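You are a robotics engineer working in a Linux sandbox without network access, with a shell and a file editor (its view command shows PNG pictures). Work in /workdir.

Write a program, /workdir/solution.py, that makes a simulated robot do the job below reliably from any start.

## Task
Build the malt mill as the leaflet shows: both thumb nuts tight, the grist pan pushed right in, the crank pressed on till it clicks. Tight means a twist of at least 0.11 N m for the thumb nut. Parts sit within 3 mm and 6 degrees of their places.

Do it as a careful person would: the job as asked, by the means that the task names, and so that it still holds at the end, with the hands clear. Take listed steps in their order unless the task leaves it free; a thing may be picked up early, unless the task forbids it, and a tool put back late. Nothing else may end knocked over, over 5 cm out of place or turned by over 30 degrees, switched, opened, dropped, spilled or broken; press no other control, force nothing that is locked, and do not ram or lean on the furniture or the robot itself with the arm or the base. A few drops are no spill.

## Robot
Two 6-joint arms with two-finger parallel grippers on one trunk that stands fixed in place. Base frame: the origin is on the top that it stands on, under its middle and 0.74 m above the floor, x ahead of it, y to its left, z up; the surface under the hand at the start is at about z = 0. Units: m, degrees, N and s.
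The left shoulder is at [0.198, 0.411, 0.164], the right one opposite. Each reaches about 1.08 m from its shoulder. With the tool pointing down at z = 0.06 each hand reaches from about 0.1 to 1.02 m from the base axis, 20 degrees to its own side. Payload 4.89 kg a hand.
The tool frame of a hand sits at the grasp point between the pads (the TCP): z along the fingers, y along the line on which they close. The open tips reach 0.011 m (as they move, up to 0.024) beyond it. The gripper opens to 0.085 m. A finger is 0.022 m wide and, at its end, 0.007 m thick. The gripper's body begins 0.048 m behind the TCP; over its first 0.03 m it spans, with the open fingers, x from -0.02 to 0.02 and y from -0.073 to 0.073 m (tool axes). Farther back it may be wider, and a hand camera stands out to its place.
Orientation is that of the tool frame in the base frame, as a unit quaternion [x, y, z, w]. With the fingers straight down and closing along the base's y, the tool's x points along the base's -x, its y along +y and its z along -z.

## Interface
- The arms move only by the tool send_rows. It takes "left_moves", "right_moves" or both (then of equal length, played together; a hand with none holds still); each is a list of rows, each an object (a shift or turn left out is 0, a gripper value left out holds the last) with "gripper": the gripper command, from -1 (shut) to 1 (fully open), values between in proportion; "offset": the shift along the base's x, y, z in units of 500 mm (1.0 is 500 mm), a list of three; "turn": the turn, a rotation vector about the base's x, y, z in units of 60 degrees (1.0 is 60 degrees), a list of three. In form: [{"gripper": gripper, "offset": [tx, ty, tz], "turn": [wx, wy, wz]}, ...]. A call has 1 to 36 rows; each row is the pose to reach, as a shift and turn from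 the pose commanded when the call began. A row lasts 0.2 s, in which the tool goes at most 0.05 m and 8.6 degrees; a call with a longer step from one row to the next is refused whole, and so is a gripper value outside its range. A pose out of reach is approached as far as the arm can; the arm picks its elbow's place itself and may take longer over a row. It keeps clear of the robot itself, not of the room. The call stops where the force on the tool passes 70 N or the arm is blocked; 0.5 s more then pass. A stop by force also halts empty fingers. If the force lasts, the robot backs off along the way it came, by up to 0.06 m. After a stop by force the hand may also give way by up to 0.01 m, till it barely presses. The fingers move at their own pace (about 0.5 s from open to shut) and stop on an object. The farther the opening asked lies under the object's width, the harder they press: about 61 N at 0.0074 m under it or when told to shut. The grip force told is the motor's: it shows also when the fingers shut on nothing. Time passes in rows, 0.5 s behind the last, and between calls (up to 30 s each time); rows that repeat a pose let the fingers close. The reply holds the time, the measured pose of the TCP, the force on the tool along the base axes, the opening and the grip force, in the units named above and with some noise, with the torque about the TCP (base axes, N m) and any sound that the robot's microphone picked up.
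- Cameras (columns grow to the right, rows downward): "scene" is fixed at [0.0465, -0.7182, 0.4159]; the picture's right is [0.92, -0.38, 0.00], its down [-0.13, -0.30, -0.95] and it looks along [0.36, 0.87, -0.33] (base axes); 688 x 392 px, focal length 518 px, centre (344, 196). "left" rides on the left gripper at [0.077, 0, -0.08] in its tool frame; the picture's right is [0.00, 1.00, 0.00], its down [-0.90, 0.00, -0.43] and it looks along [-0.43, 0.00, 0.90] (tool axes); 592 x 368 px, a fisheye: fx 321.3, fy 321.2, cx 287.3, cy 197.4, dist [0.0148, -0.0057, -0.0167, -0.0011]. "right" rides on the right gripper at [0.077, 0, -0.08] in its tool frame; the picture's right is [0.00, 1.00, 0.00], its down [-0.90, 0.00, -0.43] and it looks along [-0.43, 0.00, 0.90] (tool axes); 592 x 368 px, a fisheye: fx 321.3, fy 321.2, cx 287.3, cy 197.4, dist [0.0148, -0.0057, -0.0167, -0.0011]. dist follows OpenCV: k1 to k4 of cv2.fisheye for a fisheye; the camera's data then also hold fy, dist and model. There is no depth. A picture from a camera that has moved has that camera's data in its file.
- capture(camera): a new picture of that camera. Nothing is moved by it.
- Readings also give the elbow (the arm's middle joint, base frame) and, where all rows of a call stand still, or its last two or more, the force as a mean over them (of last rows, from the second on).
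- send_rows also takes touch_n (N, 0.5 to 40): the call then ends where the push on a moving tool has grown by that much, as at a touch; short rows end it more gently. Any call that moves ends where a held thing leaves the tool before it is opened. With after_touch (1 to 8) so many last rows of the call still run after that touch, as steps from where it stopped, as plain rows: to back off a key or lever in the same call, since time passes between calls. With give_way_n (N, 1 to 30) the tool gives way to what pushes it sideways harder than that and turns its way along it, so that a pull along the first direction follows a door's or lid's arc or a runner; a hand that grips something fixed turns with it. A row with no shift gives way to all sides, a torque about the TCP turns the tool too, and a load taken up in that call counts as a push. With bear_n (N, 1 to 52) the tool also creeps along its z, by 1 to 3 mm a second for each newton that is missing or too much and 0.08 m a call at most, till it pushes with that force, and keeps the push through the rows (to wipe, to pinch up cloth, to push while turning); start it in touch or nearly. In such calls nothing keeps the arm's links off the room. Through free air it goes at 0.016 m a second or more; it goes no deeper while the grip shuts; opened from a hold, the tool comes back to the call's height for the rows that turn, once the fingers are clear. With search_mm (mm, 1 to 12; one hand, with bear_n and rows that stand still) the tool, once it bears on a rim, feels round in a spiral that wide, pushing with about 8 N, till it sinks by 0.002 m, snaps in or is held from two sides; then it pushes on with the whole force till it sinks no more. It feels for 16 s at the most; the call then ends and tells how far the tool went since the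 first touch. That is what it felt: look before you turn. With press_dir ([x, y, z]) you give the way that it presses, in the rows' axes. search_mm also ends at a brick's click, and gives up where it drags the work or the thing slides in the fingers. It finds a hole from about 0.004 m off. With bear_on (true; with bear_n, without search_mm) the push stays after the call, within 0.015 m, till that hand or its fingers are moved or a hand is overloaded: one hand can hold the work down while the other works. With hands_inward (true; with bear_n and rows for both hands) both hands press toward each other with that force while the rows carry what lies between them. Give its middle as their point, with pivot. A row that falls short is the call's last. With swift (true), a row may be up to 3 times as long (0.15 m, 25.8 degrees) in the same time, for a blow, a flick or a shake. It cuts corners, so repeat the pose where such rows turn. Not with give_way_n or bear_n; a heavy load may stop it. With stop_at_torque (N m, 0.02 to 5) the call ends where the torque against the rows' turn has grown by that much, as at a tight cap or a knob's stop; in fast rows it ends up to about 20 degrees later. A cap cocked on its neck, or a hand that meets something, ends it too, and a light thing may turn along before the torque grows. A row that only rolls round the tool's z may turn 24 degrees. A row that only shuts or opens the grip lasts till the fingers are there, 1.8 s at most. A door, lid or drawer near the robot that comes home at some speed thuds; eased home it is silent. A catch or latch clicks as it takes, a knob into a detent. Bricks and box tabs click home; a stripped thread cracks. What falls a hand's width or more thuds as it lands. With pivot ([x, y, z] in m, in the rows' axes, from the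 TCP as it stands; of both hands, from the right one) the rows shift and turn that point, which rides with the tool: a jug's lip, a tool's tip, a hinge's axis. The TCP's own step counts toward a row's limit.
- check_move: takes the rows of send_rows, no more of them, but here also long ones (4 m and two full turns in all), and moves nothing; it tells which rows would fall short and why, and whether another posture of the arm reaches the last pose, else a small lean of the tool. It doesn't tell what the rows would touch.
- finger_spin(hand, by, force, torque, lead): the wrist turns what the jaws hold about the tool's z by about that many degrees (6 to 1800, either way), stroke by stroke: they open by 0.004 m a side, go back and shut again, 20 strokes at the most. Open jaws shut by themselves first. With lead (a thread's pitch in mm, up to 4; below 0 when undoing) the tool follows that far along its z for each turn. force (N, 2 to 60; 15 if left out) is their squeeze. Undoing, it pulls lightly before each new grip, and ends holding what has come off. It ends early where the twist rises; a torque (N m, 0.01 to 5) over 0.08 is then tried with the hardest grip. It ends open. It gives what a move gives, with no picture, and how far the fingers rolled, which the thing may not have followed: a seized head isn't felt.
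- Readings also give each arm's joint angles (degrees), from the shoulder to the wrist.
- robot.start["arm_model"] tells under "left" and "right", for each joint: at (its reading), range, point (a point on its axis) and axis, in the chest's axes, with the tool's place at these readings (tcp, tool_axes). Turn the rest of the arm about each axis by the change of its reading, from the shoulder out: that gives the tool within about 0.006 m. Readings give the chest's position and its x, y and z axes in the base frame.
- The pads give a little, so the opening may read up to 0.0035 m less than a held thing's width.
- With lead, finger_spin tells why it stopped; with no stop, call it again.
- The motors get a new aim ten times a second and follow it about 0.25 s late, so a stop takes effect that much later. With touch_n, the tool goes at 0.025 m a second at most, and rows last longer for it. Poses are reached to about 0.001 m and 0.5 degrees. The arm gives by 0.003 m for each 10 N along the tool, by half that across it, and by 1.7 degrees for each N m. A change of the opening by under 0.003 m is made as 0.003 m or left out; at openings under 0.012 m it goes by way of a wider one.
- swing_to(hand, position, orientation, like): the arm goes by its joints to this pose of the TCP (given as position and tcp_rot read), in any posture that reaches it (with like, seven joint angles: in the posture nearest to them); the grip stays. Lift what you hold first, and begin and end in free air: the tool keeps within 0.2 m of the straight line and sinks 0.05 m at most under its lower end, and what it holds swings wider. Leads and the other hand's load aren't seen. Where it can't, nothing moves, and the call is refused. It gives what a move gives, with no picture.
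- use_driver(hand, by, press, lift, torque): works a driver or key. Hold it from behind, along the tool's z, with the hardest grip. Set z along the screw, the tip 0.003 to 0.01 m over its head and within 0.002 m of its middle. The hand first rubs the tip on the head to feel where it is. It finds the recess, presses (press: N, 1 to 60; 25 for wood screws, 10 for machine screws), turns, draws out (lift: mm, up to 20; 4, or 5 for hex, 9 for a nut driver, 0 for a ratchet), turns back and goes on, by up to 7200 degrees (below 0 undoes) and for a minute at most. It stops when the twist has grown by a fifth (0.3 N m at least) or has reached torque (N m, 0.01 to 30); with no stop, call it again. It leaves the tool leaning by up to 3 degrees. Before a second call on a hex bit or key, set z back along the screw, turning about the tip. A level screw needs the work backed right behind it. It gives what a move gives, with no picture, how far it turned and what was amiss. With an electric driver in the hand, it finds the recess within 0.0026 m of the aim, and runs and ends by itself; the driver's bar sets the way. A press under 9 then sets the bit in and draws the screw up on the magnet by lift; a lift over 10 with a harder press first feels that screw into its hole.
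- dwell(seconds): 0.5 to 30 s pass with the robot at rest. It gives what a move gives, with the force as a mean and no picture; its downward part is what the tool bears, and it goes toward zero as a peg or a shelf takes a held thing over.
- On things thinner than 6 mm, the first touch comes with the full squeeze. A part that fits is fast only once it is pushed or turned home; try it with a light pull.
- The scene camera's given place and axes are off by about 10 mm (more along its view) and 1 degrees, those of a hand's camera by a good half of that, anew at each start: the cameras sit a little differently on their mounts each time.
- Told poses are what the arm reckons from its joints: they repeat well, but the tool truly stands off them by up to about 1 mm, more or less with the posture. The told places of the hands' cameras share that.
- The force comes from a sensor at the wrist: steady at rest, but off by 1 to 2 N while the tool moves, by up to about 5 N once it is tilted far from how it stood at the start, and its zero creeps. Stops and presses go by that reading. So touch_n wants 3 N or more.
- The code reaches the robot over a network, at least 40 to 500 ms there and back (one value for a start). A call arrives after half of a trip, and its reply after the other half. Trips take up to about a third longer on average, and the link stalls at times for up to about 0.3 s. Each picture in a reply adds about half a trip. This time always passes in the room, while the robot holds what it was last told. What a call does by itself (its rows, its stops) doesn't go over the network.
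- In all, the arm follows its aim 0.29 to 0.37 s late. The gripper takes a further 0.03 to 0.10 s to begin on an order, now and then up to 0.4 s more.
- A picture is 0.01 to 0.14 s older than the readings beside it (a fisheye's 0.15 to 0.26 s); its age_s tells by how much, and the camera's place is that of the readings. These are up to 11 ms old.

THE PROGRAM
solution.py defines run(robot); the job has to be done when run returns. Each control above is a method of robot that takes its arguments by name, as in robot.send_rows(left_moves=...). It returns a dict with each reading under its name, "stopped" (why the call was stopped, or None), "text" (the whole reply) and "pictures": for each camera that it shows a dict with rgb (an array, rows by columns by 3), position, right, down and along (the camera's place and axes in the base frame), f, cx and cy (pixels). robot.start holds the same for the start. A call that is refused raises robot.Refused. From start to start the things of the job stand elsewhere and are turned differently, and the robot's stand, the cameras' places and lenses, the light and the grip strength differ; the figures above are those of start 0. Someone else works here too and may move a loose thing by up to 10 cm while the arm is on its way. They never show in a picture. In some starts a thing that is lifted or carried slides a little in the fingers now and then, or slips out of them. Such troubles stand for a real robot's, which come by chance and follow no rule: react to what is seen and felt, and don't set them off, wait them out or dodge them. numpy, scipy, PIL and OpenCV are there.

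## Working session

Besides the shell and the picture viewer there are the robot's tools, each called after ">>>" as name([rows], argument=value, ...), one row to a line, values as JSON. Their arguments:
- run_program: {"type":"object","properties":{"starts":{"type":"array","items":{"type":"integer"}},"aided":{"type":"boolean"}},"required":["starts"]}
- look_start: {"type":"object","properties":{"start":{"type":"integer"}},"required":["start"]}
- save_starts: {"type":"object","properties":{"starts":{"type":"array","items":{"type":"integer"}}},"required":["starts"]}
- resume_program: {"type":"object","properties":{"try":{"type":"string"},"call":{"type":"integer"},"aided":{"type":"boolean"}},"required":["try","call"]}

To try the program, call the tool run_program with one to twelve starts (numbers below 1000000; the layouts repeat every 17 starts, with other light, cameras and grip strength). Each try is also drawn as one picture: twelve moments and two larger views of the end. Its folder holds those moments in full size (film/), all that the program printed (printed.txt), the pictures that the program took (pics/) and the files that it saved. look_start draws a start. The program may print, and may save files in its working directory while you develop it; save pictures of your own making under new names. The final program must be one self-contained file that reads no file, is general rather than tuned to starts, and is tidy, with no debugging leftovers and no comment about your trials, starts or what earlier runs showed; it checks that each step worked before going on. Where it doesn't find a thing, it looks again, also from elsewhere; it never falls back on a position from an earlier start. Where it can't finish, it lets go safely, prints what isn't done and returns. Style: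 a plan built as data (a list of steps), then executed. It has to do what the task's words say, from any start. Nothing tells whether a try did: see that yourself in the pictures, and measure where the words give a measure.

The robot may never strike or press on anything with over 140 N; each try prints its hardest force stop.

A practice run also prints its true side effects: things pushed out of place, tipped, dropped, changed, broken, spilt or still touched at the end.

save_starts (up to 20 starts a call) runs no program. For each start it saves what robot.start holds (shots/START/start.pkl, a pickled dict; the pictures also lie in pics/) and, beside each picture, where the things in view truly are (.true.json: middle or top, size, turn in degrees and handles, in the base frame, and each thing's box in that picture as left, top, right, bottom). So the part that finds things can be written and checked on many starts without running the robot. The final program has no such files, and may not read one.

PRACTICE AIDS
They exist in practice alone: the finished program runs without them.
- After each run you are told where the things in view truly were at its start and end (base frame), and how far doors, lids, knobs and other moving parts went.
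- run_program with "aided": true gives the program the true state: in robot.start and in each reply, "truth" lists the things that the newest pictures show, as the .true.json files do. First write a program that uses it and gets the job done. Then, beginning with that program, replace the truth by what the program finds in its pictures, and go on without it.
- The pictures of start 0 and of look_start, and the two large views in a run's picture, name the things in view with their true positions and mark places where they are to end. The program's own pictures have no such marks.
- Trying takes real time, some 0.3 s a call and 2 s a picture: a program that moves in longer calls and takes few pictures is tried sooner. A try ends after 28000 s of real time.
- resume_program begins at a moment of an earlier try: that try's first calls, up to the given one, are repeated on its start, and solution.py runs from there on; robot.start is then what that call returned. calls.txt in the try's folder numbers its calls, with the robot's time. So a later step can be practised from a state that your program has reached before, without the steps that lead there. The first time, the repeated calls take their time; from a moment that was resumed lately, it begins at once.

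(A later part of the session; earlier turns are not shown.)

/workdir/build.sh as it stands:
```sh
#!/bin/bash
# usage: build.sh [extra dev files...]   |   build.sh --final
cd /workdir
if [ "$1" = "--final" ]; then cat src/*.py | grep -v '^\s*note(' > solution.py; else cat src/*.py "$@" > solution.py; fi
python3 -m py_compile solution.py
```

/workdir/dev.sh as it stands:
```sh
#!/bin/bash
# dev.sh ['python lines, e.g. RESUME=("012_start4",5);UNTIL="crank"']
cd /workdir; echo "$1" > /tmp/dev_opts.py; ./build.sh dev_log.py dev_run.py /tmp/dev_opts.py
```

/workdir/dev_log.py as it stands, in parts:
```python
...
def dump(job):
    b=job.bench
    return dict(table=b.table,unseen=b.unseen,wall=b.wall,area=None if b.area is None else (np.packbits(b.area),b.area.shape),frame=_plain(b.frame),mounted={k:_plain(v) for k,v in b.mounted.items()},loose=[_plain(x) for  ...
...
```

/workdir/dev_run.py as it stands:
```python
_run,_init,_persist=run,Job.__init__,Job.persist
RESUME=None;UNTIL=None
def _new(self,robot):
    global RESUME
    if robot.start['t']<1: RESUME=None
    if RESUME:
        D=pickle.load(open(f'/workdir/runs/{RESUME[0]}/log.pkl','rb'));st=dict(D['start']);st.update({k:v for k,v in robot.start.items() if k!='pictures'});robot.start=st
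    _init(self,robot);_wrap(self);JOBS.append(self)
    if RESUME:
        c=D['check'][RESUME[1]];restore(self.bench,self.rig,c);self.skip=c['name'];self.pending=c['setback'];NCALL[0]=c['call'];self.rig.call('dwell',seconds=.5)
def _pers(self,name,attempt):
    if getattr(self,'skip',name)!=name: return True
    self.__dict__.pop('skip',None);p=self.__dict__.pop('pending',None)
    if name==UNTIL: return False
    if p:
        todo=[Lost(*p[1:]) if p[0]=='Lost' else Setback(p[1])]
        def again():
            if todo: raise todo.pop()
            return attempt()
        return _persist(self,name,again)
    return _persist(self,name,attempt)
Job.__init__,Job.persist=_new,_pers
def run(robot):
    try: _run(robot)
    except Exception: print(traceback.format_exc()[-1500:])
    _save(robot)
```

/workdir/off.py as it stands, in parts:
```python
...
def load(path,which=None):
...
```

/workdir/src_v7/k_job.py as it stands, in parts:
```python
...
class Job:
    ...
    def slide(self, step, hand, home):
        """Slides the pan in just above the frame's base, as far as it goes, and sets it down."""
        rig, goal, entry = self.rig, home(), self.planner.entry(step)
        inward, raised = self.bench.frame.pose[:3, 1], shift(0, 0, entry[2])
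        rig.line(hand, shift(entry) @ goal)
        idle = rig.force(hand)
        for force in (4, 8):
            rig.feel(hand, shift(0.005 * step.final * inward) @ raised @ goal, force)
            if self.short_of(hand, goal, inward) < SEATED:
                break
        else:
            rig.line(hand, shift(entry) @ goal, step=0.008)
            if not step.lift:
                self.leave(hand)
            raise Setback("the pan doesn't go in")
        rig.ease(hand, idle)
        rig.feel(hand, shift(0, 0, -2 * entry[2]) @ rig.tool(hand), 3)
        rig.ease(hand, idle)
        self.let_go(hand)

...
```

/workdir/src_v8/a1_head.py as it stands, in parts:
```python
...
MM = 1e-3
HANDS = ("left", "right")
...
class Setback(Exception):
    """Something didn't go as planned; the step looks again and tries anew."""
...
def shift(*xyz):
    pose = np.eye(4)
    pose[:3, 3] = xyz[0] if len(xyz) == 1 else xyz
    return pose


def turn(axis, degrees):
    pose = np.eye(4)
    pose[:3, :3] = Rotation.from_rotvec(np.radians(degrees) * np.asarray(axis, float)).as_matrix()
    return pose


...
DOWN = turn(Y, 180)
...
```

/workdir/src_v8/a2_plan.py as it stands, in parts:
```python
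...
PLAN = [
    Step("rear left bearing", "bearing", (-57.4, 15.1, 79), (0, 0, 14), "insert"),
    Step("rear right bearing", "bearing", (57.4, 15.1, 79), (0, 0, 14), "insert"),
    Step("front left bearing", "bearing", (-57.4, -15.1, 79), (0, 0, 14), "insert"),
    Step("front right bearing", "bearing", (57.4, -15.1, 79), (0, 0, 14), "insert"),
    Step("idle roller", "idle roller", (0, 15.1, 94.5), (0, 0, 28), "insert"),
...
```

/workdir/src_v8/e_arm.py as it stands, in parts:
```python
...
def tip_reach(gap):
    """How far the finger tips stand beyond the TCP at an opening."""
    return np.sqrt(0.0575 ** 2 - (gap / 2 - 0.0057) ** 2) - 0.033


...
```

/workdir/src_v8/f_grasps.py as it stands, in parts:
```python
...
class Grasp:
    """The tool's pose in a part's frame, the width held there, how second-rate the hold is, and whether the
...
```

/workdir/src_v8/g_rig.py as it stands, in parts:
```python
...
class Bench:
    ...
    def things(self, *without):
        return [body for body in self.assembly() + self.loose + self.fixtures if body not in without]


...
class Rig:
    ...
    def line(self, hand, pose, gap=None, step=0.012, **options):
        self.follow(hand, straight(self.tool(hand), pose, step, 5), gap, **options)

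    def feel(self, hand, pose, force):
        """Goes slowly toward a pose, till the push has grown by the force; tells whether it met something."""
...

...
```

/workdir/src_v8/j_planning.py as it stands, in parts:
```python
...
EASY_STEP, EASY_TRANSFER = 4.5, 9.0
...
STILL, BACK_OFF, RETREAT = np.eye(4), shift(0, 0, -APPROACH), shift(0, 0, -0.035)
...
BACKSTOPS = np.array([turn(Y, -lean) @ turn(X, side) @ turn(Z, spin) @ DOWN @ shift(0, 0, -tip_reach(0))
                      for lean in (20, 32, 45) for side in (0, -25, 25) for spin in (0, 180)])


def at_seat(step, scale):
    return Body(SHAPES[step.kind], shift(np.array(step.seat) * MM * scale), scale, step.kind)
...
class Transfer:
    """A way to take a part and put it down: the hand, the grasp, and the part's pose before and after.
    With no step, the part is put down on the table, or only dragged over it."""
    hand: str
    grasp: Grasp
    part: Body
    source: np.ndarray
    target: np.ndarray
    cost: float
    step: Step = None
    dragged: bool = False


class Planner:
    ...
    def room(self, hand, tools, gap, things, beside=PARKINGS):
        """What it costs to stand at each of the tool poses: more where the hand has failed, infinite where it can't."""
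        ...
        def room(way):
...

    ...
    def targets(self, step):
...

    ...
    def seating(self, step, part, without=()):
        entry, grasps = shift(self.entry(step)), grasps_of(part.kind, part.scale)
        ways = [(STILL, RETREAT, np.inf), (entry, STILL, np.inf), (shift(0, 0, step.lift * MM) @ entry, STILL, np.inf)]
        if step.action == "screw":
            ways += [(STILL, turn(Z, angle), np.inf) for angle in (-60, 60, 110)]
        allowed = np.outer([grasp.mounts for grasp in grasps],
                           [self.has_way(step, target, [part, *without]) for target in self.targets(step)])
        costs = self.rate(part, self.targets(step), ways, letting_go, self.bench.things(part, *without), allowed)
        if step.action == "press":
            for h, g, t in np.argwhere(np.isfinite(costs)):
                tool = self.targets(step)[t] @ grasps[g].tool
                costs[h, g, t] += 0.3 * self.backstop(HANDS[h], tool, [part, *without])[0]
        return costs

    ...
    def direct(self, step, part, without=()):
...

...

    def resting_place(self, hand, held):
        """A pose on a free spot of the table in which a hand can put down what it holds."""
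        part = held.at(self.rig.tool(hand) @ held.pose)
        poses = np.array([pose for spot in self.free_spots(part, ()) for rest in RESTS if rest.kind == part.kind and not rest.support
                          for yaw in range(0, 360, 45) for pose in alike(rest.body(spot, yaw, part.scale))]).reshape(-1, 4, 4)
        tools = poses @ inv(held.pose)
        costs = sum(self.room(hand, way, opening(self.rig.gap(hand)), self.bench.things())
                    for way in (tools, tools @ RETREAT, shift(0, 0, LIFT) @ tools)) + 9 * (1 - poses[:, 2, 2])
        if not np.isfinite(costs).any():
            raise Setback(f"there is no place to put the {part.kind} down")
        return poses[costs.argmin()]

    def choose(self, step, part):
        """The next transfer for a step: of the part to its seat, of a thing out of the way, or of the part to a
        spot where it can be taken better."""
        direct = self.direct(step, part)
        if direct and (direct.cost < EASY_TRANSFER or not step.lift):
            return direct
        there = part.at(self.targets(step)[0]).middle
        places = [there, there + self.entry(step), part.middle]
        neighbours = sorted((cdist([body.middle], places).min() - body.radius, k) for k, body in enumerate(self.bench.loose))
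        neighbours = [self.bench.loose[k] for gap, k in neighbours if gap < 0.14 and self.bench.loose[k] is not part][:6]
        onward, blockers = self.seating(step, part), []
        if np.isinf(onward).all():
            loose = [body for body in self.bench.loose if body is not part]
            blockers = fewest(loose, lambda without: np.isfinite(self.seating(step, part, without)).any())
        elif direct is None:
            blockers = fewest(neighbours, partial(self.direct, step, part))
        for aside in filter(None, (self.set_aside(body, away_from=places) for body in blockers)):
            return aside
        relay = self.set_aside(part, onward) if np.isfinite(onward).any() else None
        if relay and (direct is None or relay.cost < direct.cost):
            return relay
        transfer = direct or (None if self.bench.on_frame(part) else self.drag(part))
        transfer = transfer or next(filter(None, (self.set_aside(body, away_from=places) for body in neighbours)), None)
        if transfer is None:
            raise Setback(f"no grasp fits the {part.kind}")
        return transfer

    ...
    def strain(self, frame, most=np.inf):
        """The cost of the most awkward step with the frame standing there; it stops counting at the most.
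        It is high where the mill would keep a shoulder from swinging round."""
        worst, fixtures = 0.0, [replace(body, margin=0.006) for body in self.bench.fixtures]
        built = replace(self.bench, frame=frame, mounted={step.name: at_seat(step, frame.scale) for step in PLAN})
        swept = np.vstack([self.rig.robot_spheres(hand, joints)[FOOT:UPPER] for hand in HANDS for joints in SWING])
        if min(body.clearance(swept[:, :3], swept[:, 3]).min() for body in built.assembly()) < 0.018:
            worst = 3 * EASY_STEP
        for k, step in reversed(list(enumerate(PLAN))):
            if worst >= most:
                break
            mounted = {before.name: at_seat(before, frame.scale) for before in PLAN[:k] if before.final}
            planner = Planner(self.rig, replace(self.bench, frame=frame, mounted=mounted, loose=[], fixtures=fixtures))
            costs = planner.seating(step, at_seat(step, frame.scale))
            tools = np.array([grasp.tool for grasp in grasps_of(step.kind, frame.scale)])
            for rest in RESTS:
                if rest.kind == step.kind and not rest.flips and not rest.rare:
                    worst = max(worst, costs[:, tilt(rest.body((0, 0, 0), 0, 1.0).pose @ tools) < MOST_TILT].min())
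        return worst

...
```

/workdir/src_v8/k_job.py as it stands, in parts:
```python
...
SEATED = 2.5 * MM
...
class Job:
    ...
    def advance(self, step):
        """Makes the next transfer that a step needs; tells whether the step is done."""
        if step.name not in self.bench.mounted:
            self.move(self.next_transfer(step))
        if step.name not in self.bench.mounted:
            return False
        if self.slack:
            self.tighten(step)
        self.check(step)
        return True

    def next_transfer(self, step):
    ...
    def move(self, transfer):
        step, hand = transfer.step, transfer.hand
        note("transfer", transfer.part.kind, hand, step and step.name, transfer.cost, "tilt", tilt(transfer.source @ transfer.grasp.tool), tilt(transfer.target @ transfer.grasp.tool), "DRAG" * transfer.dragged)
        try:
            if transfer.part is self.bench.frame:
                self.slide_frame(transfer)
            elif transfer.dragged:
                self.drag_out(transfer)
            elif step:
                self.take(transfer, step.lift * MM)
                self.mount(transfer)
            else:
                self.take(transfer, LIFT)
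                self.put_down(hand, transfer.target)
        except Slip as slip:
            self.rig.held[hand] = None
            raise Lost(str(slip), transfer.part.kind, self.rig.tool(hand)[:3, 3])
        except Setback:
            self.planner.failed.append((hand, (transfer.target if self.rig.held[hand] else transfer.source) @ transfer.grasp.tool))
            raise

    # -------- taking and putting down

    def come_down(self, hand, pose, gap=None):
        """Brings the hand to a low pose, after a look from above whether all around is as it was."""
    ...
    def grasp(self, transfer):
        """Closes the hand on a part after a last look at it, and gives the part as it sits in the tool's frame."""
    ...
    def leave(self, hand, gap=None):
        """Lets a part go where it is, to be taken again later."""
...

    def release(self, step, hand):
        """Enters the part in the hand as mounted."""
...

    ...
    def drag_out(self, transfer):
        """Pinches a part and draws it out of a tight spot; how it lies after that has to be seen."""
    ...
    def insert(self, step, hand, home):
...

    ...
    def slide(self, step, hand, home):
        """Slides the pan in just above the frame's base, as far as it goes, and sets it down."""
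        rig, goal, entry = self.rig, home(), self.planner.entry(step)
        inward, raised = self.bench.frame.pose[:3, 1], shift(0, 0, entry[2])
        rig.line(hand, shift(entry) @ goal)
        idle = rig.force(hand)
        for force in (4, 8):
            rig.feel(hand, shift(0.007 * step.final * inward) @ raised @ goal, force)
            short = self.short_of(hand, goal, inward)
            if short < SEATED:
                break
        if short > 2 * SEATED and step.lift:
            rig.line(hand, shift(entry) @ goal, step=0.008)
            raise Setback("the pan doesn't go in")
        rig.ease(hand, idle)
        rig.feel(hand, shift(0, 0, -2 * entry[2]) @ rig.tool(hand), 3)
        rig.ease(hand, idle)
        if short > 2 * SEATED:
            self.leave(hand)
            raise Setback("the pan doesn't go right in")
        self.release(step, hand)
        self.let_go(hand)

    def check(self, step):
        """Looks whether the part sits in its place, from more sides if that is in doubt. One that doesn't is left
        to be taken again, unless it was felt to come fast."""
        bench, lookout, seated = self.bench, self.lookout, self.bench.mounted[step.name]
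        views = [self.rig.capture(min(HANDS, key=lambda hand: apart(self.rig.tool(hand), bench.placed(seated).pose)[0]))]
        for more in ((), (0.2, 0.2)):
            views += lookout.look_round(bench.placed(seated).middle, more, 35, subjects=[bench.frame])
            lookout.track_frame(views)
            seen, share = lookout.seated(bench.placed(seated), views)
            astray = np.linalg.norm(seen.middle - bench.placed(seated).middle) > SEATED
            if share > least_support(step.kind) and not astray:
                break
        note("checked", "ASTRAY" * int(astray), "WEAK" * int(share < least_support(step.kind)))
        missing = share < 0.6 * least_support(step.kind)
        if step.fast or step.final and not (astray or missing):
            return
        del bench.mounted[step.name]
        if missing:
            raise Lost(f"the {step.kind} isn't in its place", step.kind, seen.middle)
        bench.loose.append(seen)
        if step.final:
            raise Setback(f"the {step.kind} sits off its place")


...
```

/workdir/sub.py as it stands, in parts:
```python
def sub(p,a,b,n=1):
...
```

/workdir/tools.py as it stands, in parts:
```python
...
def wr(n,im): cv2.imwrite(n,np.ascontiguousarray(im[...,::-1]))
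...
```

```bash
cd /workdir && cat > e_.py <<'E'
from sub import sub, cut
sub('j_planning.py','''for spin in (0, 180)])
''','''for spin in (0, 180)])
POKES = np.array([turn(X, lean) @ turn(Y, side) @ turn(Z, spin) @ DOWN @ shift(0, 0, -tip_reach(0))
                  for lean in (15, 30, 45) for side in LEANS for spin in range(0, 360, 45)])
''')
sub('j_planning.py','''    With no step, the part is put down on the table, or only dragged over it."""''','''    With no step, the part is put down on the table. A dragged one isn't lifted at all."""''')
sub('j_planning.py','''        ways = [(STILL, RETREAT, np.inf), (entry, STILL, np.inf), (shift(0, 0, step.lift * MM) @ entry, STILL, np.inf)]
''','''        ways = [(STILL, RETREAT, np.inf), (entry, STILL, np.inf),
                (shift(0, 0, step.lift * MM) @ entry, STILL if step.lift else BACK_OFF, np.inf)]
''')
sub('j_planning.py','''    def resting_place(self''','''    def poke(self, step, part):
        """A transfer in which the shut fingers push the pan home by its knob."""
        tools, target = shift(np.array([0, -0.075, 0.019]) * part.scale - 0.018 * Y) @ POKES, self.targets(step)[0]
        ways = (part.pose @ tools @ RETREAT, part.pose @ tools, target @ shift(0.012 * Y) @ tools)
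        costs = np.array([sum(self.room(hand, way, 0.0, self.bench.things(part)) for way in ways) for hand in HANDS])
        h, k = np.unravel_index(costs.argmin(), costs.shape)
        if np.isinf(costs[h, k]):
            raise Setback(f"no hand gets at the {part.kind}")
        return Transfer(HANDS[h], Grasp(tools[k], 0.0, 0.0, True), part, part.pose, target, costs[h, k], step, dragged=True)

    def resting_place(self''')
sub('j_planning.py','''        if direct and (direct.cost < EASY_TRANSFER or not step.lift):
            return direct
''','''        if not step.lift:
            return direct or self.poke(step, part)
        if direct and direct.cost < EASY_TRANSFER:
            return direct
''')
sub('j_planning.py','replace(body, margin=0.006) for body in self.bench.fixtures','replace(body, margin=0.012) for body in self.bench.fixtures')
sub('k_job.py','''        if step.name not in self.bench.mounted:
            self.move(self.next_transfer(step))
''','''        if not step.lift and not any(map(self.bench.on_frame, self.bench.loose)) and step.name not in self.bench.mounted:
            self.advance(PLAN[PLAN.index(step) - 1])
        elif step.name not in self.bench.mounted:
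            self.move(self.next_transfer(step))
''')
sub('k_job.py','''            elif transfer.dragged:
                self.drag_out(transfer)
''','''            elif transfer.dragged:
                (self.push_home if step else self.drag_out)(transfer)
''')
sub('k_job.py','''@ transfer.grasp.tool))
            raise

''','''@ transfer.grasp.tool))
            if self.rig.held[hand] and step and not step.lift:
                self.leave(hand)
            raise

''')
sub('k_job.py','''        if short > 2 * SEATED:
            self.leave(hand)
''','''        if short > 2 * SEATED:
''')
sub('k_job.py','''    def check(self, step):''','''    def push_home(self, transfer):
        """Pushes the pan on with the shut fingers, till it meets its stop."""
        rig, hand, tool = self.rig, transfer.hand, transfer.grasp.tool
        self.come_down(hand, transfer.source @ tool, 0.0)
        rig.feel(hand, transfer.target @ shift(0.02 * Y) @ tool, 6)
        self.bench.loose.remove(transfer.part)
        self.release(transfer.step, hand)
        rig.line(hand, transfer.source @ tool)

    def check(self, step):''')
E
python3 e_.py && ./dev.sh 'RESUME=("033_start14",17)' && grep -h "transfer frame" runs/033_*/trace.txt; cat plan_study.py | head -60
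```

```text
   # transfer frame left None 0.549 tilt 0.0 0.0 
   # transfer frame left None 0.549 tilt 0.0 0.0 
   # transfer frame left None 0.549 tilt 0.0 0.0 
exec(open('/workdir/off.py').read())
def bench_of(i,S):
    B=truth_bodies(json.load(open(f'/workdir/layouts/{i}.json')));bench=Bench(unseen=0.)
    bench.frame=[b for b in B if b.kind=='frame'][0];bench.table=bench.frame.pose[2,3];L=[b for b in B if b.kind=='leaflet'];bench.fixtures=L+[MAST]
    bench.wall=(X,L[0].pose[0,3]+.24);bench.loose=[b for b in B if b.kind not in('leaflet','frame')]
    R=[b for b in bench.loose if 'roller' in b.kind];bench.fixtures.append(Body(CRADLE,shift((R[1].pose[:3,3]-R[0].pose[:3,3])/2)@R[0].pose,bench.frame.scale,'cradle'))
    g=GRID;bench.area=(g[...,0]<bench.wall[1])&(g[...,0]>-.1)&(abs(g[...,1])<.75)
    return bench
if __name__=='__main__':
  for i in map(int,sys.argv[1:]):
    S=pickle.load(open(f'/workdir/shots/{i}/start.pkl','rb'))
    class R: start=S
    bench=bench_of(i,S);rig=Rig(R,bench);P=Planner(rig,bench);t=time.time()
    s0=P.strain(bench.frame);mv=P.frame_move();out=[f'{i}: strain {s0:.1f}']
    while mv and mv.part.kind!='frame': out.append(f'({mv.part.kind} aside)');mv.part.pose=mv.target;mv=P.frame_move()
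    if mv:
        new=mv.target@inv(mv.source)@bench.frame.pose;d=between(bench.frame.pose,new);bench.frame.pose=new;out.append(f'MOVE {(d[:2]*1e3).round()} {np.degrees(d[5]):.0f} c{mv.cost:.1f} -> {P.strain(bench.frame):.1f}')
    out.append(f'[{time.time()-t:.0f}s]')
    for step in PLAN:
        for n in range(5):
            parts=[b for b in bench.loose if b.kind==step.kind]
            if not parts: out.append('none');break
            opts=[P.direct(step,p) for p in parts] if len(parts)>1 else [None]
            part=parts[int(np.argmin([o.cost if o else 99 for o in opts]))]
            try: tr=P.choose(step,part)
            except Setback as e: out.append('FAIL '+step.kind);bench.mounted[step.name]=at_seat(step,bench.frame.scale);break
            if tr.step:
                out.append(f'{tr.hand[0]}{tr.cost:.1f}')
                if step.final: bench.loose.remove(part);bench.mounted[step.name]=at_seat(step,bench.frame.scale)
                else: part.pose=tr.target
                break
            out.append(f'({tr.part.kind} aside {tr.hand[0]}{tr.cost:.1f})');tr.part.pose=tr.target
    print(' '.join(out),f'[{time.time()-t:.0f}s]',flush=True)
```

>>> resume_program(try="033_start14", call=485, aided=true)

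```text
start 14: the program ran to its end; ended at 1534 s after 15 calls; force stops 0; side effects: none; picture: runs/034_start14/film.png
truly, at the start (base frame, m): mill frame middle [0.353, 0.153, 0.061], turned 97.0 degrees; bronze bearing middle [0.255, 0.351, 0.016], turned 98.0 degrees; bronze bearing middle [0.208, 0.21, 0.016], turned -11.0 degrees; bronze bearing middle [0.032, 0.124, 0.016], turned 52.0 degrees; bronze bearing middle [0.211, 0.158, 0.016], turned -12.0 degrees; drive roller middle [0.287, -0.05, 0.019], turned -27.0 degrees; idle roller middle [0.35, -0.069, 0.019], turned 153.0 degrees; keeper bar middle [0.007, 0.313, 0.01], turned -81.0 degrees; keeper bar middle [0.098, 0.269, 0.01], turned 137.0 degrees; malt hopper middle [0.355, 0.374, 0.049], turned 90.0 degrees; grist pan middle [0.1, 0.571, 0.019], turned 79.0 degrees; thumb nut middle [0.221, 0.091, 0.008], turned 86.0 degrees; thumb nut middle [0.147, -0.045, 0.008], turned -121.0 degrees; mill crank middle [0.079, -0.105, 0.01], turned 2.0 degrees; leaflet middle [0.549, -0.144, 0.125], turned -81.0 degrees; roller cradle middle [0.321, -0.054, 0.005], turned -117.0 degrees
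truly, at the end (base frame, m): mill frame middle [0.353, 0.151, 0.061], turned 96.0 degrees; bronze bearing middle [0.361, 0.207, 0.091], turned -83.0 degrees; bronze bearing middle [0.332, 0.204, 0.091], turned -84.0 degrees; bronze bearing middle [0.373, 0.098, 0.091], turned 97.0 degrees; bronze bearing middle [0.345, 0.095, 0.091], turned -83.0 degrees; drive roller middle [0.366, 0.164, 0.091], turned 7.0 degrees; idle roller middle [0.338, 0.15, 0.091], turned -173.0 degrees; keeper bar middle [0.347, 0.206, 0.106], turned 97.0 degrees; keeper bar middle [0.359, 0.096, 0.106], turned 96.0 degrees; malt hopper middle [0.353, 0.151, 0.128], turned 97.0 degrees; grist pan middle [0.363, 0.153, 0.036], turned 96.0 degrees; thumb nut middle [0.359, 0.096, 0.124], turned 64.0 degrees; mill crank middle [0.355, 0.262, 0.059], turned -167.0 degrees
The malt mill is built.
real 1085
```

```bash
cd /workdir && tail -14 runs/034_start14/trace.txt | tr -d "'" | cut -c1-170; python3 verdict.py 034; ./dev.sh ''
```

```text
   # inspected pan [407.27,156.93,16.34,0.14,0.03,96.41] moved [0.0,0.153] [0.33] 0.9390000104904175
   # transfer pan left grist pan right in 2.242 tilt 15.144 15.0 DRAG
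493 t1509.4  {right_moves: 29} [388.0, -654.7, 366.8] F[-0.4, -0.3, -0.4] gap0.0 g33.9
494 t1515.0  {left_moves: 24} [503.0, 167.6, 139.8] F[0.3, 0.3, -0.5] gap0.0 g33.7
495 capture left [2]
496 t1519.3  {left_moves: 6, touch_n: 9} [503.5, 168.0, 57.9] F[0.7, -0.2, -0.4] gap0.0 g33.8
497 t1525.8  {left_moves: 31, touch_n: 6} [439.6, 161.1, 58.2] F[3.0, 0.9, -1.0] gap0.0 g33.1 {stopped in row 29 (left hand): "the force on the tool changed by as much as
498 t1527.9  {left_moves: 7} [503.5, 167.0, 56.6] F[0.3, -0.1, -0.9] gap0.0 g33.4
499 capture left [3]
   # frame [-0.15,0.43,-0.11,0.0,0.0,-0.04] 0.496
   # seated pan 1 [0.22,0.49,-0.06,0.39,0.08,-0.08] [-0.2,1.1,0.4,1.11,0.49,0.06] [0.397, 0.451]
   # checked  
   # == standing clear cp1 call 499 real 1081
500 t1534.1  {left_moves: 26} [387.4, 654.5, 367.4] F[0.1, -0.1, -0.6] gap0.0 g33.9
034_start14 13 of 13 pan0[0.9, -0.4, -0.7]y0t0 crank0[0.0, 0.9, -0.1]y7t90
```

>>> run_program(starts=[11,12,13,15,16,5], aided=true)

```text
start 11: the program ran to its end; ended at 1710 s after 500 calls; force stops 0; side effects: none; picture: runs/035_start11/film.png
truly, at the start (base frame, m): mill frame middle [0.345, 0.149, 0.054], turned -99.0 degrees; bronze bearing middle [0.33, 0.451, 0.009], turned -4.0 degrees; bronze bearing middle [0.158, 0.118, 0.009], turned 3.0 degrees; bronze bearing middle [0.373, 0.467, 0.009], turned 68.0 degrees; bronze bearing middle [0.239, 0.174, 0.009], turned 19.0 degrees; drive roller middle [0.373, -0.102, 0.013], turned -2.0 degrees; idle roller middle [0.438, -0.093, 0.013], turned 177.0 degrees; keeper bar middle [0.327, 0.295, 0.003], turned 97.0 degrees; keeper bar middle [0.209, 0.307, 0.003], turned 175.0 degrees; malt hopper middle [0.196, 0.581, 0.042], turned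 83.0 degrees; grist pan middle [0.573, 0.334, 0.013], turned -171.0 degrees; thumb nut middle [0.274, -0.095, 0.001], turned 103.0 degrees; mill crank middle [0.271, -0.163, 0.004], turned 2.0 degrees; leaflet middle [0.609, -0.034, 0.124], turned -83.0 degrees; roller cradle middle [0.406, -0.092, -0.001], turned -93.0 degrees
truly, at the end (base frame, m): mill frame middle [0.345, 0.151, 0.054], turned -99.0 degrees; bronze bearing middle [0.368, 0.202, 0.084], turned 82.0 degrees; bronze bearing middle [0.351, 0.094, 0.084], turned 81.0 degrees; bronze bearing middle [0.323, 0.099, 0.084], turned 82.0 degrees; drive roller middle [0.33, 0.142, 0.084], turned 172.0 degrees; idle roller middle [0.36, 0.148, 0.084], turned -9.0 degrees; keeper bar middle [0.337, 0.096, 0.099], turned 82.0 degrees; malt hopper middle [0.346, 0.151, 0.12], turned -99.0 degrees; grist pan middle [0.335, 0.151, 0.029], turned -99.0 degrees; thumb nut middle [0.337, 0.097, 0.117], turned -43.0 degrees; mill crank middle [0.314, 0.045, 0.052], turned 171.0 degrees
rear right bearing: the hopper seems to have been moved
The malt mill is built.
real 1475

start 12: the program ran to its end; ended at 1521 s after 562 calls; force stops 0; side effects: none; picture: runs/035_start12/film.png
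truly, at the start (base frame, m): mill frame middle [0.414, -0.029, 0.058], turned 94.0 degrees; bronze bearing middle [0.362, 0.095, 0.012], turned 69.0 degrees; bronze bearing middle [0.283, -0.086, 0.012], turned 99.0 degrees; bronze bearing middle [0.211, -0.117, 0.012], turned -18.0 degrees; bronze bearing middle [0.247, 0.05, 0.012], turned 65.0 degrees; drive roller middle [0.375, -0.259, 0.016], turned 3.0 degrees; idle roller middle [0.44, -0.244, 0.016], turned -178.0 degrees; keeper bar middle [0.179, 0.343, 0.006], turned -92.0 degrees; keeper bar middle [0.4, 0.194, 0.006], turned -45.0 degrees; malt hopper middle [0.549, 0.199, 0.045], turned -59.0 degrees; grist pan middle [0.52, 0.393, 0.016], turned -130.0 degrees; thumb nut middle [0.233, -0.2, 0.004], turned -94.0 degrees; thumb nut middle [0.098, -0.057, 0.004], turned 32.0 degrees; mill crank middle [0.248, -0.368, 0.006], turned -37.0 degrees; leaflet middle [0.614, -0.327, 0.134], turned -94.0 degrees; roller cradle middle [0.407, -0.246, 0.001], turned -88.0 degrees
truly, at the end (base frame, m): mill frame middle [0.44, -0.028, 0.058], turned 134.0 degrees; bronze bearing middle [0.412, 0.022, 0.088], turned 134.0 degrees; bronze bearing middle [0.489, -0.058, 0.088], turned 134.0 degrees; drive roller middle [0.443, -0.01, 0.088], turned 44.0 degrees; idle roller middle [0.429, -0.038, 0.088], turned -136.0 degrees; keeper bar middle [0.401, 0.012, 0.104], turned 134.0 degrees; malt hopper middle [0.44, -0.028, 0.126], turned -46.0 degrees; grist pan middle [0.447, -0.021, 0.033], turned 133.0 degrees; thumb nut middle [0.401, 0.012, 0.122], turned -80.0 degrees; mill crank middle [0.373, 0.062, 0.056], turned 38.0 degrees
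front left bearing: the frame seems to have been moved
The malt mill is built.
real 1383

start 13: the program ran to its end; ended at 1977 s after 663 calls; force stops 0; side effects: none; picture: runs/035_start13/film.png
truly, at the start (base frame, m): mill frame middle [0.292, 0.01, 0.056], turned -50.0 degrees; bronze bearing middle [0.448, -0.104, 0.007], turned -69.0 degrees; bronze bearing middle [0.278, 0.167, 0.007], turned 146.0 degrees; bronze bearing middle [0.345, 0.228, 0.007], turned -6.0 degrees; bronze bearing middle [0.531, 0.252, 0.007], turned -65.0 degrees; drive roller middle [0.252, -0.207, 0.011], turned -13.0 degrees; idle roller middle [0.323, -0.209, 0.011], turned 167.0 degrees; keeper bar middle [0.521, 0.188, 0.001], turned 179.0 degrees; keeper bar middle [0.397, 0.217, 0.001], turned -132.0 degrees; malt hopper middle [0.521, 0.077, 0.042], turned -103.0 degrees; grist pan middle [0.308, 0.415, 0.011], turned -156.0 degrees; thumb nut middle [0.176, -0.204, -0.001], turned -100.0 degrees; mill crank middle [0.248, -0.416, 0.001], turned 0.0 degrees; leaflet middle [0.506, -0.392, 0.127], turned -89.0 degrees; roller cradle middle [0.289, -0.202, -0.004], turned -103.0 degrees
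truly, at the end (base frame, m): mill frame middle [0.291, 0.011, 0.056], turned -50.0 degrees; malt hopper middle [0.291, 0.01, 0.127], turned -50.0 degrees; grist pan middle [0.282, 0.004, 0.029], turned -49.0 degrees; thumb nut middle [0.329, -0.034, 0.123], turned -62.0 degrees; mill crank middle [0.354, -0.089, 0.054], turned -142.0 degrees
rear left bearing: the hopper seems to have been moved
front left bearing: the keeper bar seems to have been moved
front right bearing: the keeper bar seems to have been moved
grist pan into the frame's mouth: the pan seems to have been moved
grist pan into the frame's mouth: the pan doesn't lie as it did
grist pan into the frame's mouth: the fingers didn't close on the pan as they should
grist pan into the frame's mouth: the pan isn't where it was seen
grist pan into the frame's mouth: the pan isn't where it was seen
The malt mill is built.
real 1666

start 15: the program ran to its end; ended at 1770 s after 637 calls; force stops 0; side effects: none; picture: runs/035_start15/film.png
truly, at the start (base frame, m): mill frame middle [0.35, 0.031, 0.058], turned -86.0 degrees; bronze bearing middle [0.327, -0.118, 0.01], turned -132.0 degrees; bronze bearing middle [0.522, 0.285, 0.01], turned -177.0 degrees; bronze bearing middle [0.499, 0.057, 0.01], turned -64.0 degrees; bronze bearing middle [0.224, 0.368, 0.01], turned 38.0 degrees; drive roller middle [0.436, -0.169, 0.014], turned 10.0 degrees; idle roller middle [0.501, -0.144, 0.014], turned -170.0 degrees; keeper bar middle [0.196, 0.042, 0.004], turned -69.0 degrees; keeper bar middle [0.252, 0.464, 0.004], turned 133.0 degrees; malt hopper middle [0.312, 0.203, 0.045], turned 24.0 degrees; grist pan middle [0.413, 0.446, 0.014], turned 157.0 degrees; thumb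 nut middle [0.225, -0.076, 0.002], turned -93.0 degrees; thumb nut middle [0.225, -0.153, 0.002], turned 15.0 degrees; mill crank middle [0.198, -0.309, 0.004], turned 23.0 degrees; leaflet middle [0.658, -0.272, 0.125], turned -83.0 degrees; roller cradle middle [0.467, -0.15, -0.001], turned -80.0 degrees
truly, at the end (base frame, m): mill frame middle [0.351, 0.03, 0.058], turned -73.0 degrees; bronze bearing middle [0.32, 0.082, 0.09], turned -73.0 degrees; bronze bearing middle [0.349, 0.09, 0.09], turned -73.0 degrees; drive roller middle [0.34, 0.015, 0.089], turned -163.0 degrees; idle roller middle [0.366, 0.034, 0.089], turned 17.0 degrees; keeper bar middle [0.334, 0.086, 0.106], turned -75.0 degrees; keeper bar middle [0.368, -0.025, 0.106], turned 108.0 degrees; malt hopper middle [0.351, 0.029, 0.128], turned 107.0 degrees; grist pan middle [0.341, 0.028, 0.032], turned -73.0 degrees; thumb nut middle [0.368, -0.025, 0.125], turned -135.0 degrees; thumb nut middle [0.334, 0.086, 0.125], turned 2.0 degrees; mill crank middle [0.37, -0.085, 0.056], turned -165.0 degrees
rear left bearing: the hopper seems to have been moved
left keeper bar: the fingers didn't close on the keeper bar as they should
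left keeper bar: the keeper bar isn't where it was seen
left keeper bar: the pan seems to have been moved
right keeper bar: the keeper bar isn't where it was seen
right keeper bar: the right arm fell short
The malt mill is built.
real 1589

start 16: the program ran to its end; ended at 1544 s after 530 calls; force stops 0; side effects: none; picture: runs/035_start16/film.png
truly, at the start (base frame, m): mill frame middle [0.339, -0.181, 0.065], turned -175.0 degrees; bronze bearing middle [0.244, 0.113, 0.016], turned 125.0 degrees; bronze bearing middle [0.185, -0.006, 0.016], turned 146.0 degrees; bronze bearing middle [0.163, -0.179, 0.016], turned 176.0 degrees; bronze bearing middle [0.134, 0.23, 0.016], turned 93.0 degrees; drive roller middle [0.419, -0.449, 0.02], turned 36.0 degrees; idle roller middle [0.467, -0.397, 0.02], turned -144.0 degrees; keeper bar middle [0.349, 0.046, 0.01], turned 176.0 degrees; keeper bar middle [0.297, 0.004, 0.01], turned -129.0 degrees; malt hopper middle [0.519, 0.053, 0.052], turned 74.0 degrees; grist pan middle [0.451, 0.252, 0.02], turned -98.0 degrees; thumb nut middle [0.162, -0.309, 0.008], turned 170.0 degrees; thumb nut middle [0.281, -0.384, 0.008], turned -131.0 degrees; mill crank middle [0.236, -0.474, 0.011], turned 3.0 degrees; roller cradle middle [0.439, -0.418, 0.005], turned -54.0 degrees; leaflet middle [0.688, -0.442, 0.138], turned -87.0 degrees
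truly, at the end (base frame, m): mill frame middle [0.339, -0.181, 0.065], turned -176.0 degrees; bronze bearing middle [0.398, -0.191, 0.097], turned -175.0 degrees; bronze bearing middle [0.396, -0.161, 0.097], turned -175.0 degrees; drive roller middle [0.326, -0.166, 0.097], turned 95.0 degrees; idle roller middle [0.34, -0.196, 0.097], turned -86.0 degrees; keeper bar middle [0.281, -0.185, 0.113], turned -175.0 degrees; keeper bar middle [0.397, -0.176, 0.113], turned -177.0 degrees; malt hopper middle [0.338, -0.18, 0.136], turned 4.0 degrees; grist pan middle [0.338, -0.17, 0.038], turned -176.0 degrees; thumb nut middle [0.28, -0.185, 0.132], turned 14.0 degrees; thumb nut middle [0.397, -0.176, 0.132], turned 46.0 degrees; mill crank middle [0.221, -0.175, 0.063], turned -75.0 degrees; roller cradle middle [0.439, -0.418, 0.005], turned -54.0 degrees
left keeper bar: the hopper seems to have been moved
right keeper bar: the keeper bar seems to have been moved
right keeper bar: the keeper bar isn't where it was seen
The malt mill is built.
real 1419

start 5: the program ran to its end; ended at 9126 s after 2850 calls; force stops 0; side effects: none; picture: runs/035_start5/film.png
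truly, at the start (base frame, m): mill frame middle [0.223, 0.113, 0.055], turned 13.0 degrees; bronze bearing middle [0.081, 0.047, 0.008], turned -28.0 degrees; bronze bearing middle [0.202, 0.247, 0.008], turned 165.0 degrees; bronze bearing middle [0.079, 0.216, 0.008], turned 121.0 degrees; bronze bearing middle [0.151, 0.371, 0.008], turned 145.0 degrees; drive roller middle [0.351, -0.088, 0.012], turned 35.0 degrees; idle roller middle [0.399, -0.039, 0.012], turned -145.0 degrees; keeper bar middle [0.485, 0.189, 0.002], turned -114.0 degrees; keeper bar middle [0.197, 0.38, 0.002], turned -5.0 degrees; malt hopper middle [0.422, 0.33, 0.042], turned -81.0 degrees; grist pan middle [0.256, 0.54, 0.012], turned -98.0 degrees; thumb nut middle [0.209, -0.145, 0.0], turned -84.0 degrees; thumb nut middle [0.164, -0.141, 0.0], turned 56.0 degrees; mill crank middle [0.247, -0.27, 0.002], turned -28.0 degrees; leaflet middle [0.607, -0.157, 0.135], turned -83.0 degrees; roller cradle middle [0.371, -0.058, -0.003], turned -55.0 degrees
truly, at the end (base frame, m): mill frame middle [0.22, 0.113, 0.055], turned 11.0 degrees; bronze bearing middle [0.273, 0.139, 0.086], turned -169.0 degrees; bronze bearing middle [0.279, 0.109, 0.086], turned 11.0 degrees; drive roller middle [0.234, 0.1, 0.086], turned -79.0 degrees; idle roller middle [0.218, 0.128, 0.086], turned 101.0 degrees; keeper bar middle [0.164, 0.102, 0.102], turned -170.0 degrees; keeper bar middle [0.276, 0.124, 0.102], turned -169.0 degrees; malt hopper middle [0.524, 0.25, 0.039], turned -65.0 degrees; grist pan middle [0.256, 0.54, 0.012], turned -98.0 degrees; thumb nut middle [0.164, 0.102, 0.121], turned 2.0 degrees; thumb nut middle [0.276, 0.124, 0.121], turned 141.0 degrees; mill crank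 middle [0.334, 0.12, 0.053], turned 104.0 degrees
hopper: a part slipped out of the fingers
hopper: no hopper is in sight
hopper: no hopper is in sight
hopper: no hopper is in sight
hopper: no hopper is in sight
hopper: no hopper is in sight
hopper: no hopper is in sight
hopper: no hopper is in sight
hopper: no hopper is in sight
hopper: no hopper is in sight
hopper: no hopper is in sight
hopper: no hopper is in sight
hopper: no hopper is in sight
hopper: no hopper is in sight
hopper: no hopper is in sight
hopper: no hopper is in sight
hopper: no hopper is in sight
hopper: no hopper is in sight
hopper: no hopper is in sight
hopper: no hopper is in sight
hopper: no hopper is in sight
hopper: no hopper is in sight
hopper: no hopper is in sight
hopper: no hopper is in sight
Not done: hopper, grist pan into the frame's mouth, grist pan right in
real 7431
```

```bash
cd /workdir; python3 verdict.py 035 2>&1 | cut -c1-300; ls -la runs/035_start5/ runs/035_start5/film | head -30; grep -n "SLIP" -B14 -A3 runs/035_start5/trace.txt | tr -d "'" | cut -c1-150; sed -n '/^class Rest/,/^COUNTS/p' src/c_parts.py
```

```text
035_start11 13 of 13 crank0[0.1, 0.4, 0.3]y0t90 pan0[1.6, -0.2, -0.4]y0t0
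035_start12 13 of 13 crank0[-0.3, 0.4, 0.1]y-6t90 pan0[0.2, 0.0, -0.1]y-1t0
035_start13 13 of 13 crank0[-0.4, -0.6, 0.9]y-2t90 pan0[-0.4, -1.0, -0.1]y1t0
035_start15 13 of 13 crank0[-0.5, -0.2, 0.7]y-2t90 pan0[-1.0, 0.2, 0.4]y0t0
035_start16 13 of 13 crank0[-0.2, 1.2, -0.1]y11t90 pan0[0.2, -0.6, -1.1]y0t0
035_start5 11 of 13 crank0[-1.3, 0.2, -0.5]y3t90
runs/035_start5/:
total 330168
drwxr-xr-x  4 agent agent      4096 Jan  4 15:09 .
drwxr-xr-x 73 agent agent      4096 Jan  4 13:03 ..
-rw-r--r--  1 agent agent     64686 Jan  1  1970 calls.txt
drwxr-xr-x  2 agent agent      4096 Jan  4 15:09 film
-rw-r--r--  1 agent agent   1539313 Jan  1  1970 film.png
-rw-r--r--  1 agent agent 335364744 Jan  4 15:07 log.pkl
drwxr-xr-x  2 agent agent     69632 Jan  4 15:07 pics
-rw-r--r--  1 agent agent       813 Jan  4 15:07 printed.txt
-rw-r--r--  1 agent agent    141100 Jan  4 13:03 solution.py
-rw-r--r--  1 agent agent    877342 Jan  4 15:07 trace.txt

runs/035_start5/film:
total 3284
drwxr-xr-x 2 agent agent   4096 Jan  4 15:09 .
drwxr-xr-x 4 agent agent   4096 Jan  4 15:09 ..
-rw-r--r-- 1 agent agent 304013 Jan  1  1970 00_0s.png
-rw-r--r-- 1 agent agent 274642 Jan  1  1970 01_117s.png
-rw-r--r-- 1 agent agent 272342 Jan  1  1970 02_337s.png
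-rw-r--r-- 1 agent agent 273286 Jan  1  1970 03_917s.png
-rw-r--r-- 1 agent agent 273204 Jan  1  1970 04_1447s.png
-rw-r--r-- 1 agent agent 264379 Jan  1  1970 05_2221s.png
-rw-r--r-- 1 agent agent 265348 Jan  1  1970 06_3225s.png
-rw-r--r-- 1 agent agent 271636 Jan  1  1970 07_3967s.png
-rw-r--r-- 1 agent agent 271697 Jan  1  1970 08_4881s.png
-rw-r--r-- 1 agent agent 281585 Jan  1  1970 09_6327s.png
-rw-r--r-- 1 agent agent 274098 Jan  1  1970 10_7784s.png
-rw-r--r-- 1 agent agent 305458 Jan  1  1970 11_9126s.png
892-410 t1234.0  {right_moves: 11} [429.5, 333.6, 199.8] F[0.7, 0.3, -0.2] gap0.0 g57.8
893-411 capture right [131]
894-   # inspected hopper [422.18,328.82,-8.54,0.0,0.0,-80.53] moved [0.001,179.971] [0.464, 0.465] 0.9509999752044678
895-   # transfer hopper left hopper 0.549 tilt 0.0 0.0 
896-412 t1243.2  {right_moves: 35} [538.4, -540.9, 409.0] F[0.2, -0.2, -0.6] gap0.0 g57.9
897-413 t1248.3  {right_moves: 21} [387.7, -654.2, 366.9] F[0.8, 0.4, 1.3] gap0.0 g57.7
898-414 t1252.2  {left_moves: 15} [429.0, 287.0, 145.0] F[1.6, -0.6, 1.0] gap19.9 g0.1
899-415 capture left [132]
900-   # seen [-0.87,0.14,0.0,0.0,0.0,-0.02] 0.637 0.9890000224113464
901-416 t1255.9  {left_moves: 10, touch_n: 7} [429.0, 287.3, 95.4] F[1.8, -0.5, 1.5] gap19.9 g0.2
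902-417 t1257.2  {left_moves: 1} [428.9, 287.3, 95.5] F[1.3, -0.4, 1.0] gap2.9 g76.5
903-418 capture left [133]
904-   # held [-0.14,0.02,-0.35,-0.03,-0.01,0.08] 0.539 gap 2.9 2.775
905-419 t1259.9  {left_moves: 5, touch_n: 13} [429.2, 287.5, 125.4] F[1.4, -0.9, -0.7] gap2.9 g76.9
906:SLIP
907-420 t1262.4  {left_moves: 29} [466.1, 283.2, 217.2] F[1.2, -0.2, 1.3] gap0.0 g65.7 {fingers rolled: 222.0, strokes: 4, heard: snap}
908-   # SETBACK a part slipped out of the fingers
909-   # == hopper cp15 call 420 real 1103
class Rest:
    """A way for a part to lie: turned about its x and y, on a support of that height (mm). It looks the same
    again after a turn by the period, and takes so many flips to stand as it is mounted. It is rare if the part
    has a support of its own elsewhere."""
    kind: str
    about_x: float = 0
    about_y: float = 0
    period: float = 360
    flips: int = 0
    support: float = 0
    rare: bool = False

    def body(self, place, yaw, scale):
        shape, lying = SHAPES[self.kind], turn(X, self.about_x) @ turn(Y, self.about_y)
        height = (self.support * MM - apply(lying, shape.corners)[:, 2].min()) * scale
        middle = apply(lying, shape.middle) * scale
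        return Body(shape, shift(place) @ turn(Z, yaw) @ shift(-middle[0], -middle[1], height) @ lying, scale, self.kind)


RESTS = [Rest("frame"), Rest("leaflet"),
         Rest("bearing", period=180), Rest("bearing", 90, flips=1), Rest("bearing", 0, 90, flips=1),
         Rest("bearing", 180, period=180, flips=2),
         Rest("idle roller", period=180, rare=True), Rest("idle roller", period=180, support=6),
         Rest("drive roller", rare=True), Rest("drive roller", support=6),
         Rest("keeper bar", period=180), Rest("keeper bar", 0, 90, flips=1), Rest("keeper bar", 180, period=180, flips=2),
         Rest("thumb nut", period=1), Rest("thumb nut", 90, flips=1), Rest("thumb nut", 180, period=1, flips=2),
         Rest("crank", 90), Rest("crank", -90),
         Rest("hopper", period=180), Rest("hopper", 0, 90, flips=1), Rest("hopper", 105.8, flips=1),
         Rest("hopper", 180, period=180, flips=2),
         Rest("pan"), Rest("pan", 0, 90, flips=1), Rest("pan", 0, -90, flips=1), Rest("pan", -90, flips=1),
         Rest("pan", 180, flips=2)]
```

```bash
cd /workdir && df -h /workdir | tail -1; sed -n 909,935p runs/035_start5/trace.txt | tr -d "'" | cut -c1-150; cat > /tmp/a.py <<'E'
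import sys;sys.path.insert(0,'/workdir')
from off import *
p='/workdir/runs/035_start5/log.pkl';D=pickle.load(open(p,'rb'));D['log']=D['log'][:175];D['check']=D['check'][:18];pickle.dump(D,open(p,'wb'))
ims=[cv2.imdecode(np.frombuffer(D['log'][i]['pic']['png'],np.uint8),1) for i in (134,135,136,137)]
wr('/workdir/v/a.png',np.vstack([np.hstack(ims[:2]),np.hstack(ims[2:])]))
print([t for t in D['log'][134]['truth'] if 'hopper' in t['name']])
E
python3 /tmp/a.py; grep -n "def hopper" -A22 src/c_parts.py
```

```text
/dev/vda        252G  5.8G   76G   8% /
   # == hopper cp15 call 420 real 1103
421 t1264.2  {left_moves: 4} [440.9, 283.0, 193.9] F[1.4, -0.6, 1.0] gap0.0 g65.9
422 capture left [134]
423 t1268.8  {left_moves: 14} [387.7, 655.3, 366.0] F[1.4, -0.5, 1.6] gap0.0 g65.2
424 t1277.2  {right_moves: 36} [580.4, 96.4, 439.5] F[1.6, 0.3, 1.1] gap0.0 g58.0
425 t1281.9  {right_moves: 19} [488.4, 270.4, 193.4] F[0.9, 0.3, 0.8] gap0.0 g57.8
426 capture right [135]
427 t1285.7  {right_moves: 11} [486.9, 295.7, 195.0] F[0.6, 0.3, -0.2] gap0.0 g57.8
428 capture right [136]
   # candidate hopper 0 0 [551.0, 246.0, 42.0] 0.061 0.5680000185966492
   # candidate hopper 0 0 [551.0, 246.0, 42.0] 0.061 0.5680000185966492
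   # candidate hopper 0 0 [547.0, 262.0, 42.0] 0.069 0.9729999899864197
   # candidate hopper 0 0 [551.0, 246.0, 42.0] 0.061 0.5669999718666077
   # candidate hopper 0 0 [551.0, 246.0, 42.0] 0.061 0.5680000185966492
   # candidate hopper 0 0 [541.0, 205.0, 42.0] 0.031 0.4519999921321869
   # candidate hopper 0 0 [495.0, 226.0, 42.0] 0.022 0.414000004529953
   # candidate hopper 0 0 [505.0, 225.0, 42.0] 0.036 0.4959999918937683
   # candidate hopper 0 0 [546.0, 261.0, 42.0] 0.065 0.9700000286102295
   # candidate hopper 0 0 [546.0, 261.0, 42.0] 0.063 0.9660000205039978
   # candidate hopper 0 0 [545.0, 261.0, 42.0] 0.066 0.9700000286102295
   # candidate hopper 0 0 [551.0, 246.0, 42.0] 0.061 0.5680000185966492
   # candidate hopper 0 0 [551.0, 246.0, 42.0] 0.061 0.5680000185966492
   # candidate hopper 0 0 [547.0, 262.0, 42.0] 0.069 0.9729999899864197
   # candidate hopper 0 0 [551.0, 246.0, 42.0] 0.061 0.5669999718666077
   # candidate hopper 0 0 [551.0, 246.0, 42.0] 0.061 0.5680000185966492
   # candidate hopper 0 0 [541.0, 205.0, 42.0] 0.031 0.4519999921321869
   # candidate hopper 0 0 [495.0, 226.0, 42.0] 0.022 0.414000004529953
[{'name': 'malt hopper', 'centre': [0.524, 0.25, 0.039], 'size': [0.089, 0.127, 0.101], 'yaw': -65.0, 'tilt': 74, 'foot_top_z': [-0.036, 0.114]}]
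40:def hopper_shape():
41-    side = prism(0, [(-35.3, 29.4), (35.3, 29.4), (64.1, 101.8), (-64.1, 101.8)], (42, 44.8))
42-    slope = prism(0, [(8, 31.9), (11.6, 31.9), (64.1, 101.8), (60.5, 101.8)], (-42, 42))
43-    return Shape(mirrored([side], 0) + mirrored([slope, box((-42, 42), (32.6, 35.3), (0, 32.8))], 1), step=4.0)
44-
45-
46-def pan_shape():
47-    wall = (1.5, 40.9)
48-    corner = prism(2, [(43.5, 48), (41.1, 48), (38, 50.8), (38, 53.2), (42, 51.8)], wall)
49-    return Shape([box((-41.1, 41.1), (-50.8, 50.8), (0, 2)), box((-7.5, 7.5), (-75.6, -53.2), (15.8, 31.8))]
50-                 + mirrored([box((41.1, 43.5), (-48, 48), wall)], 0)
51-                 + mirrored([box((-38, 38), (50.8, 53.2), wall)], 1) + mirrored([corner], 0, 1), step=4.0)
52-
53-
54-def leaflet_shape():
55-    return Shape([prism(0, [(0, 0), (157, 273), (159, 272), (2, 0)], (-215, 215))], step=6.0)
56-
57-
58-def mast_shape():
59-    return Shape([lathe(2, [(-15, 54), (85, 54)], sides=12), box((-105, 74), (-31, 31), (85, 108)),
60-                  np.vstack([circle(2, 100, 28, (-5, 0), 8), circle(2, 1200, 34, (-215, 0), 8)])], step=50)
61-
62-
```

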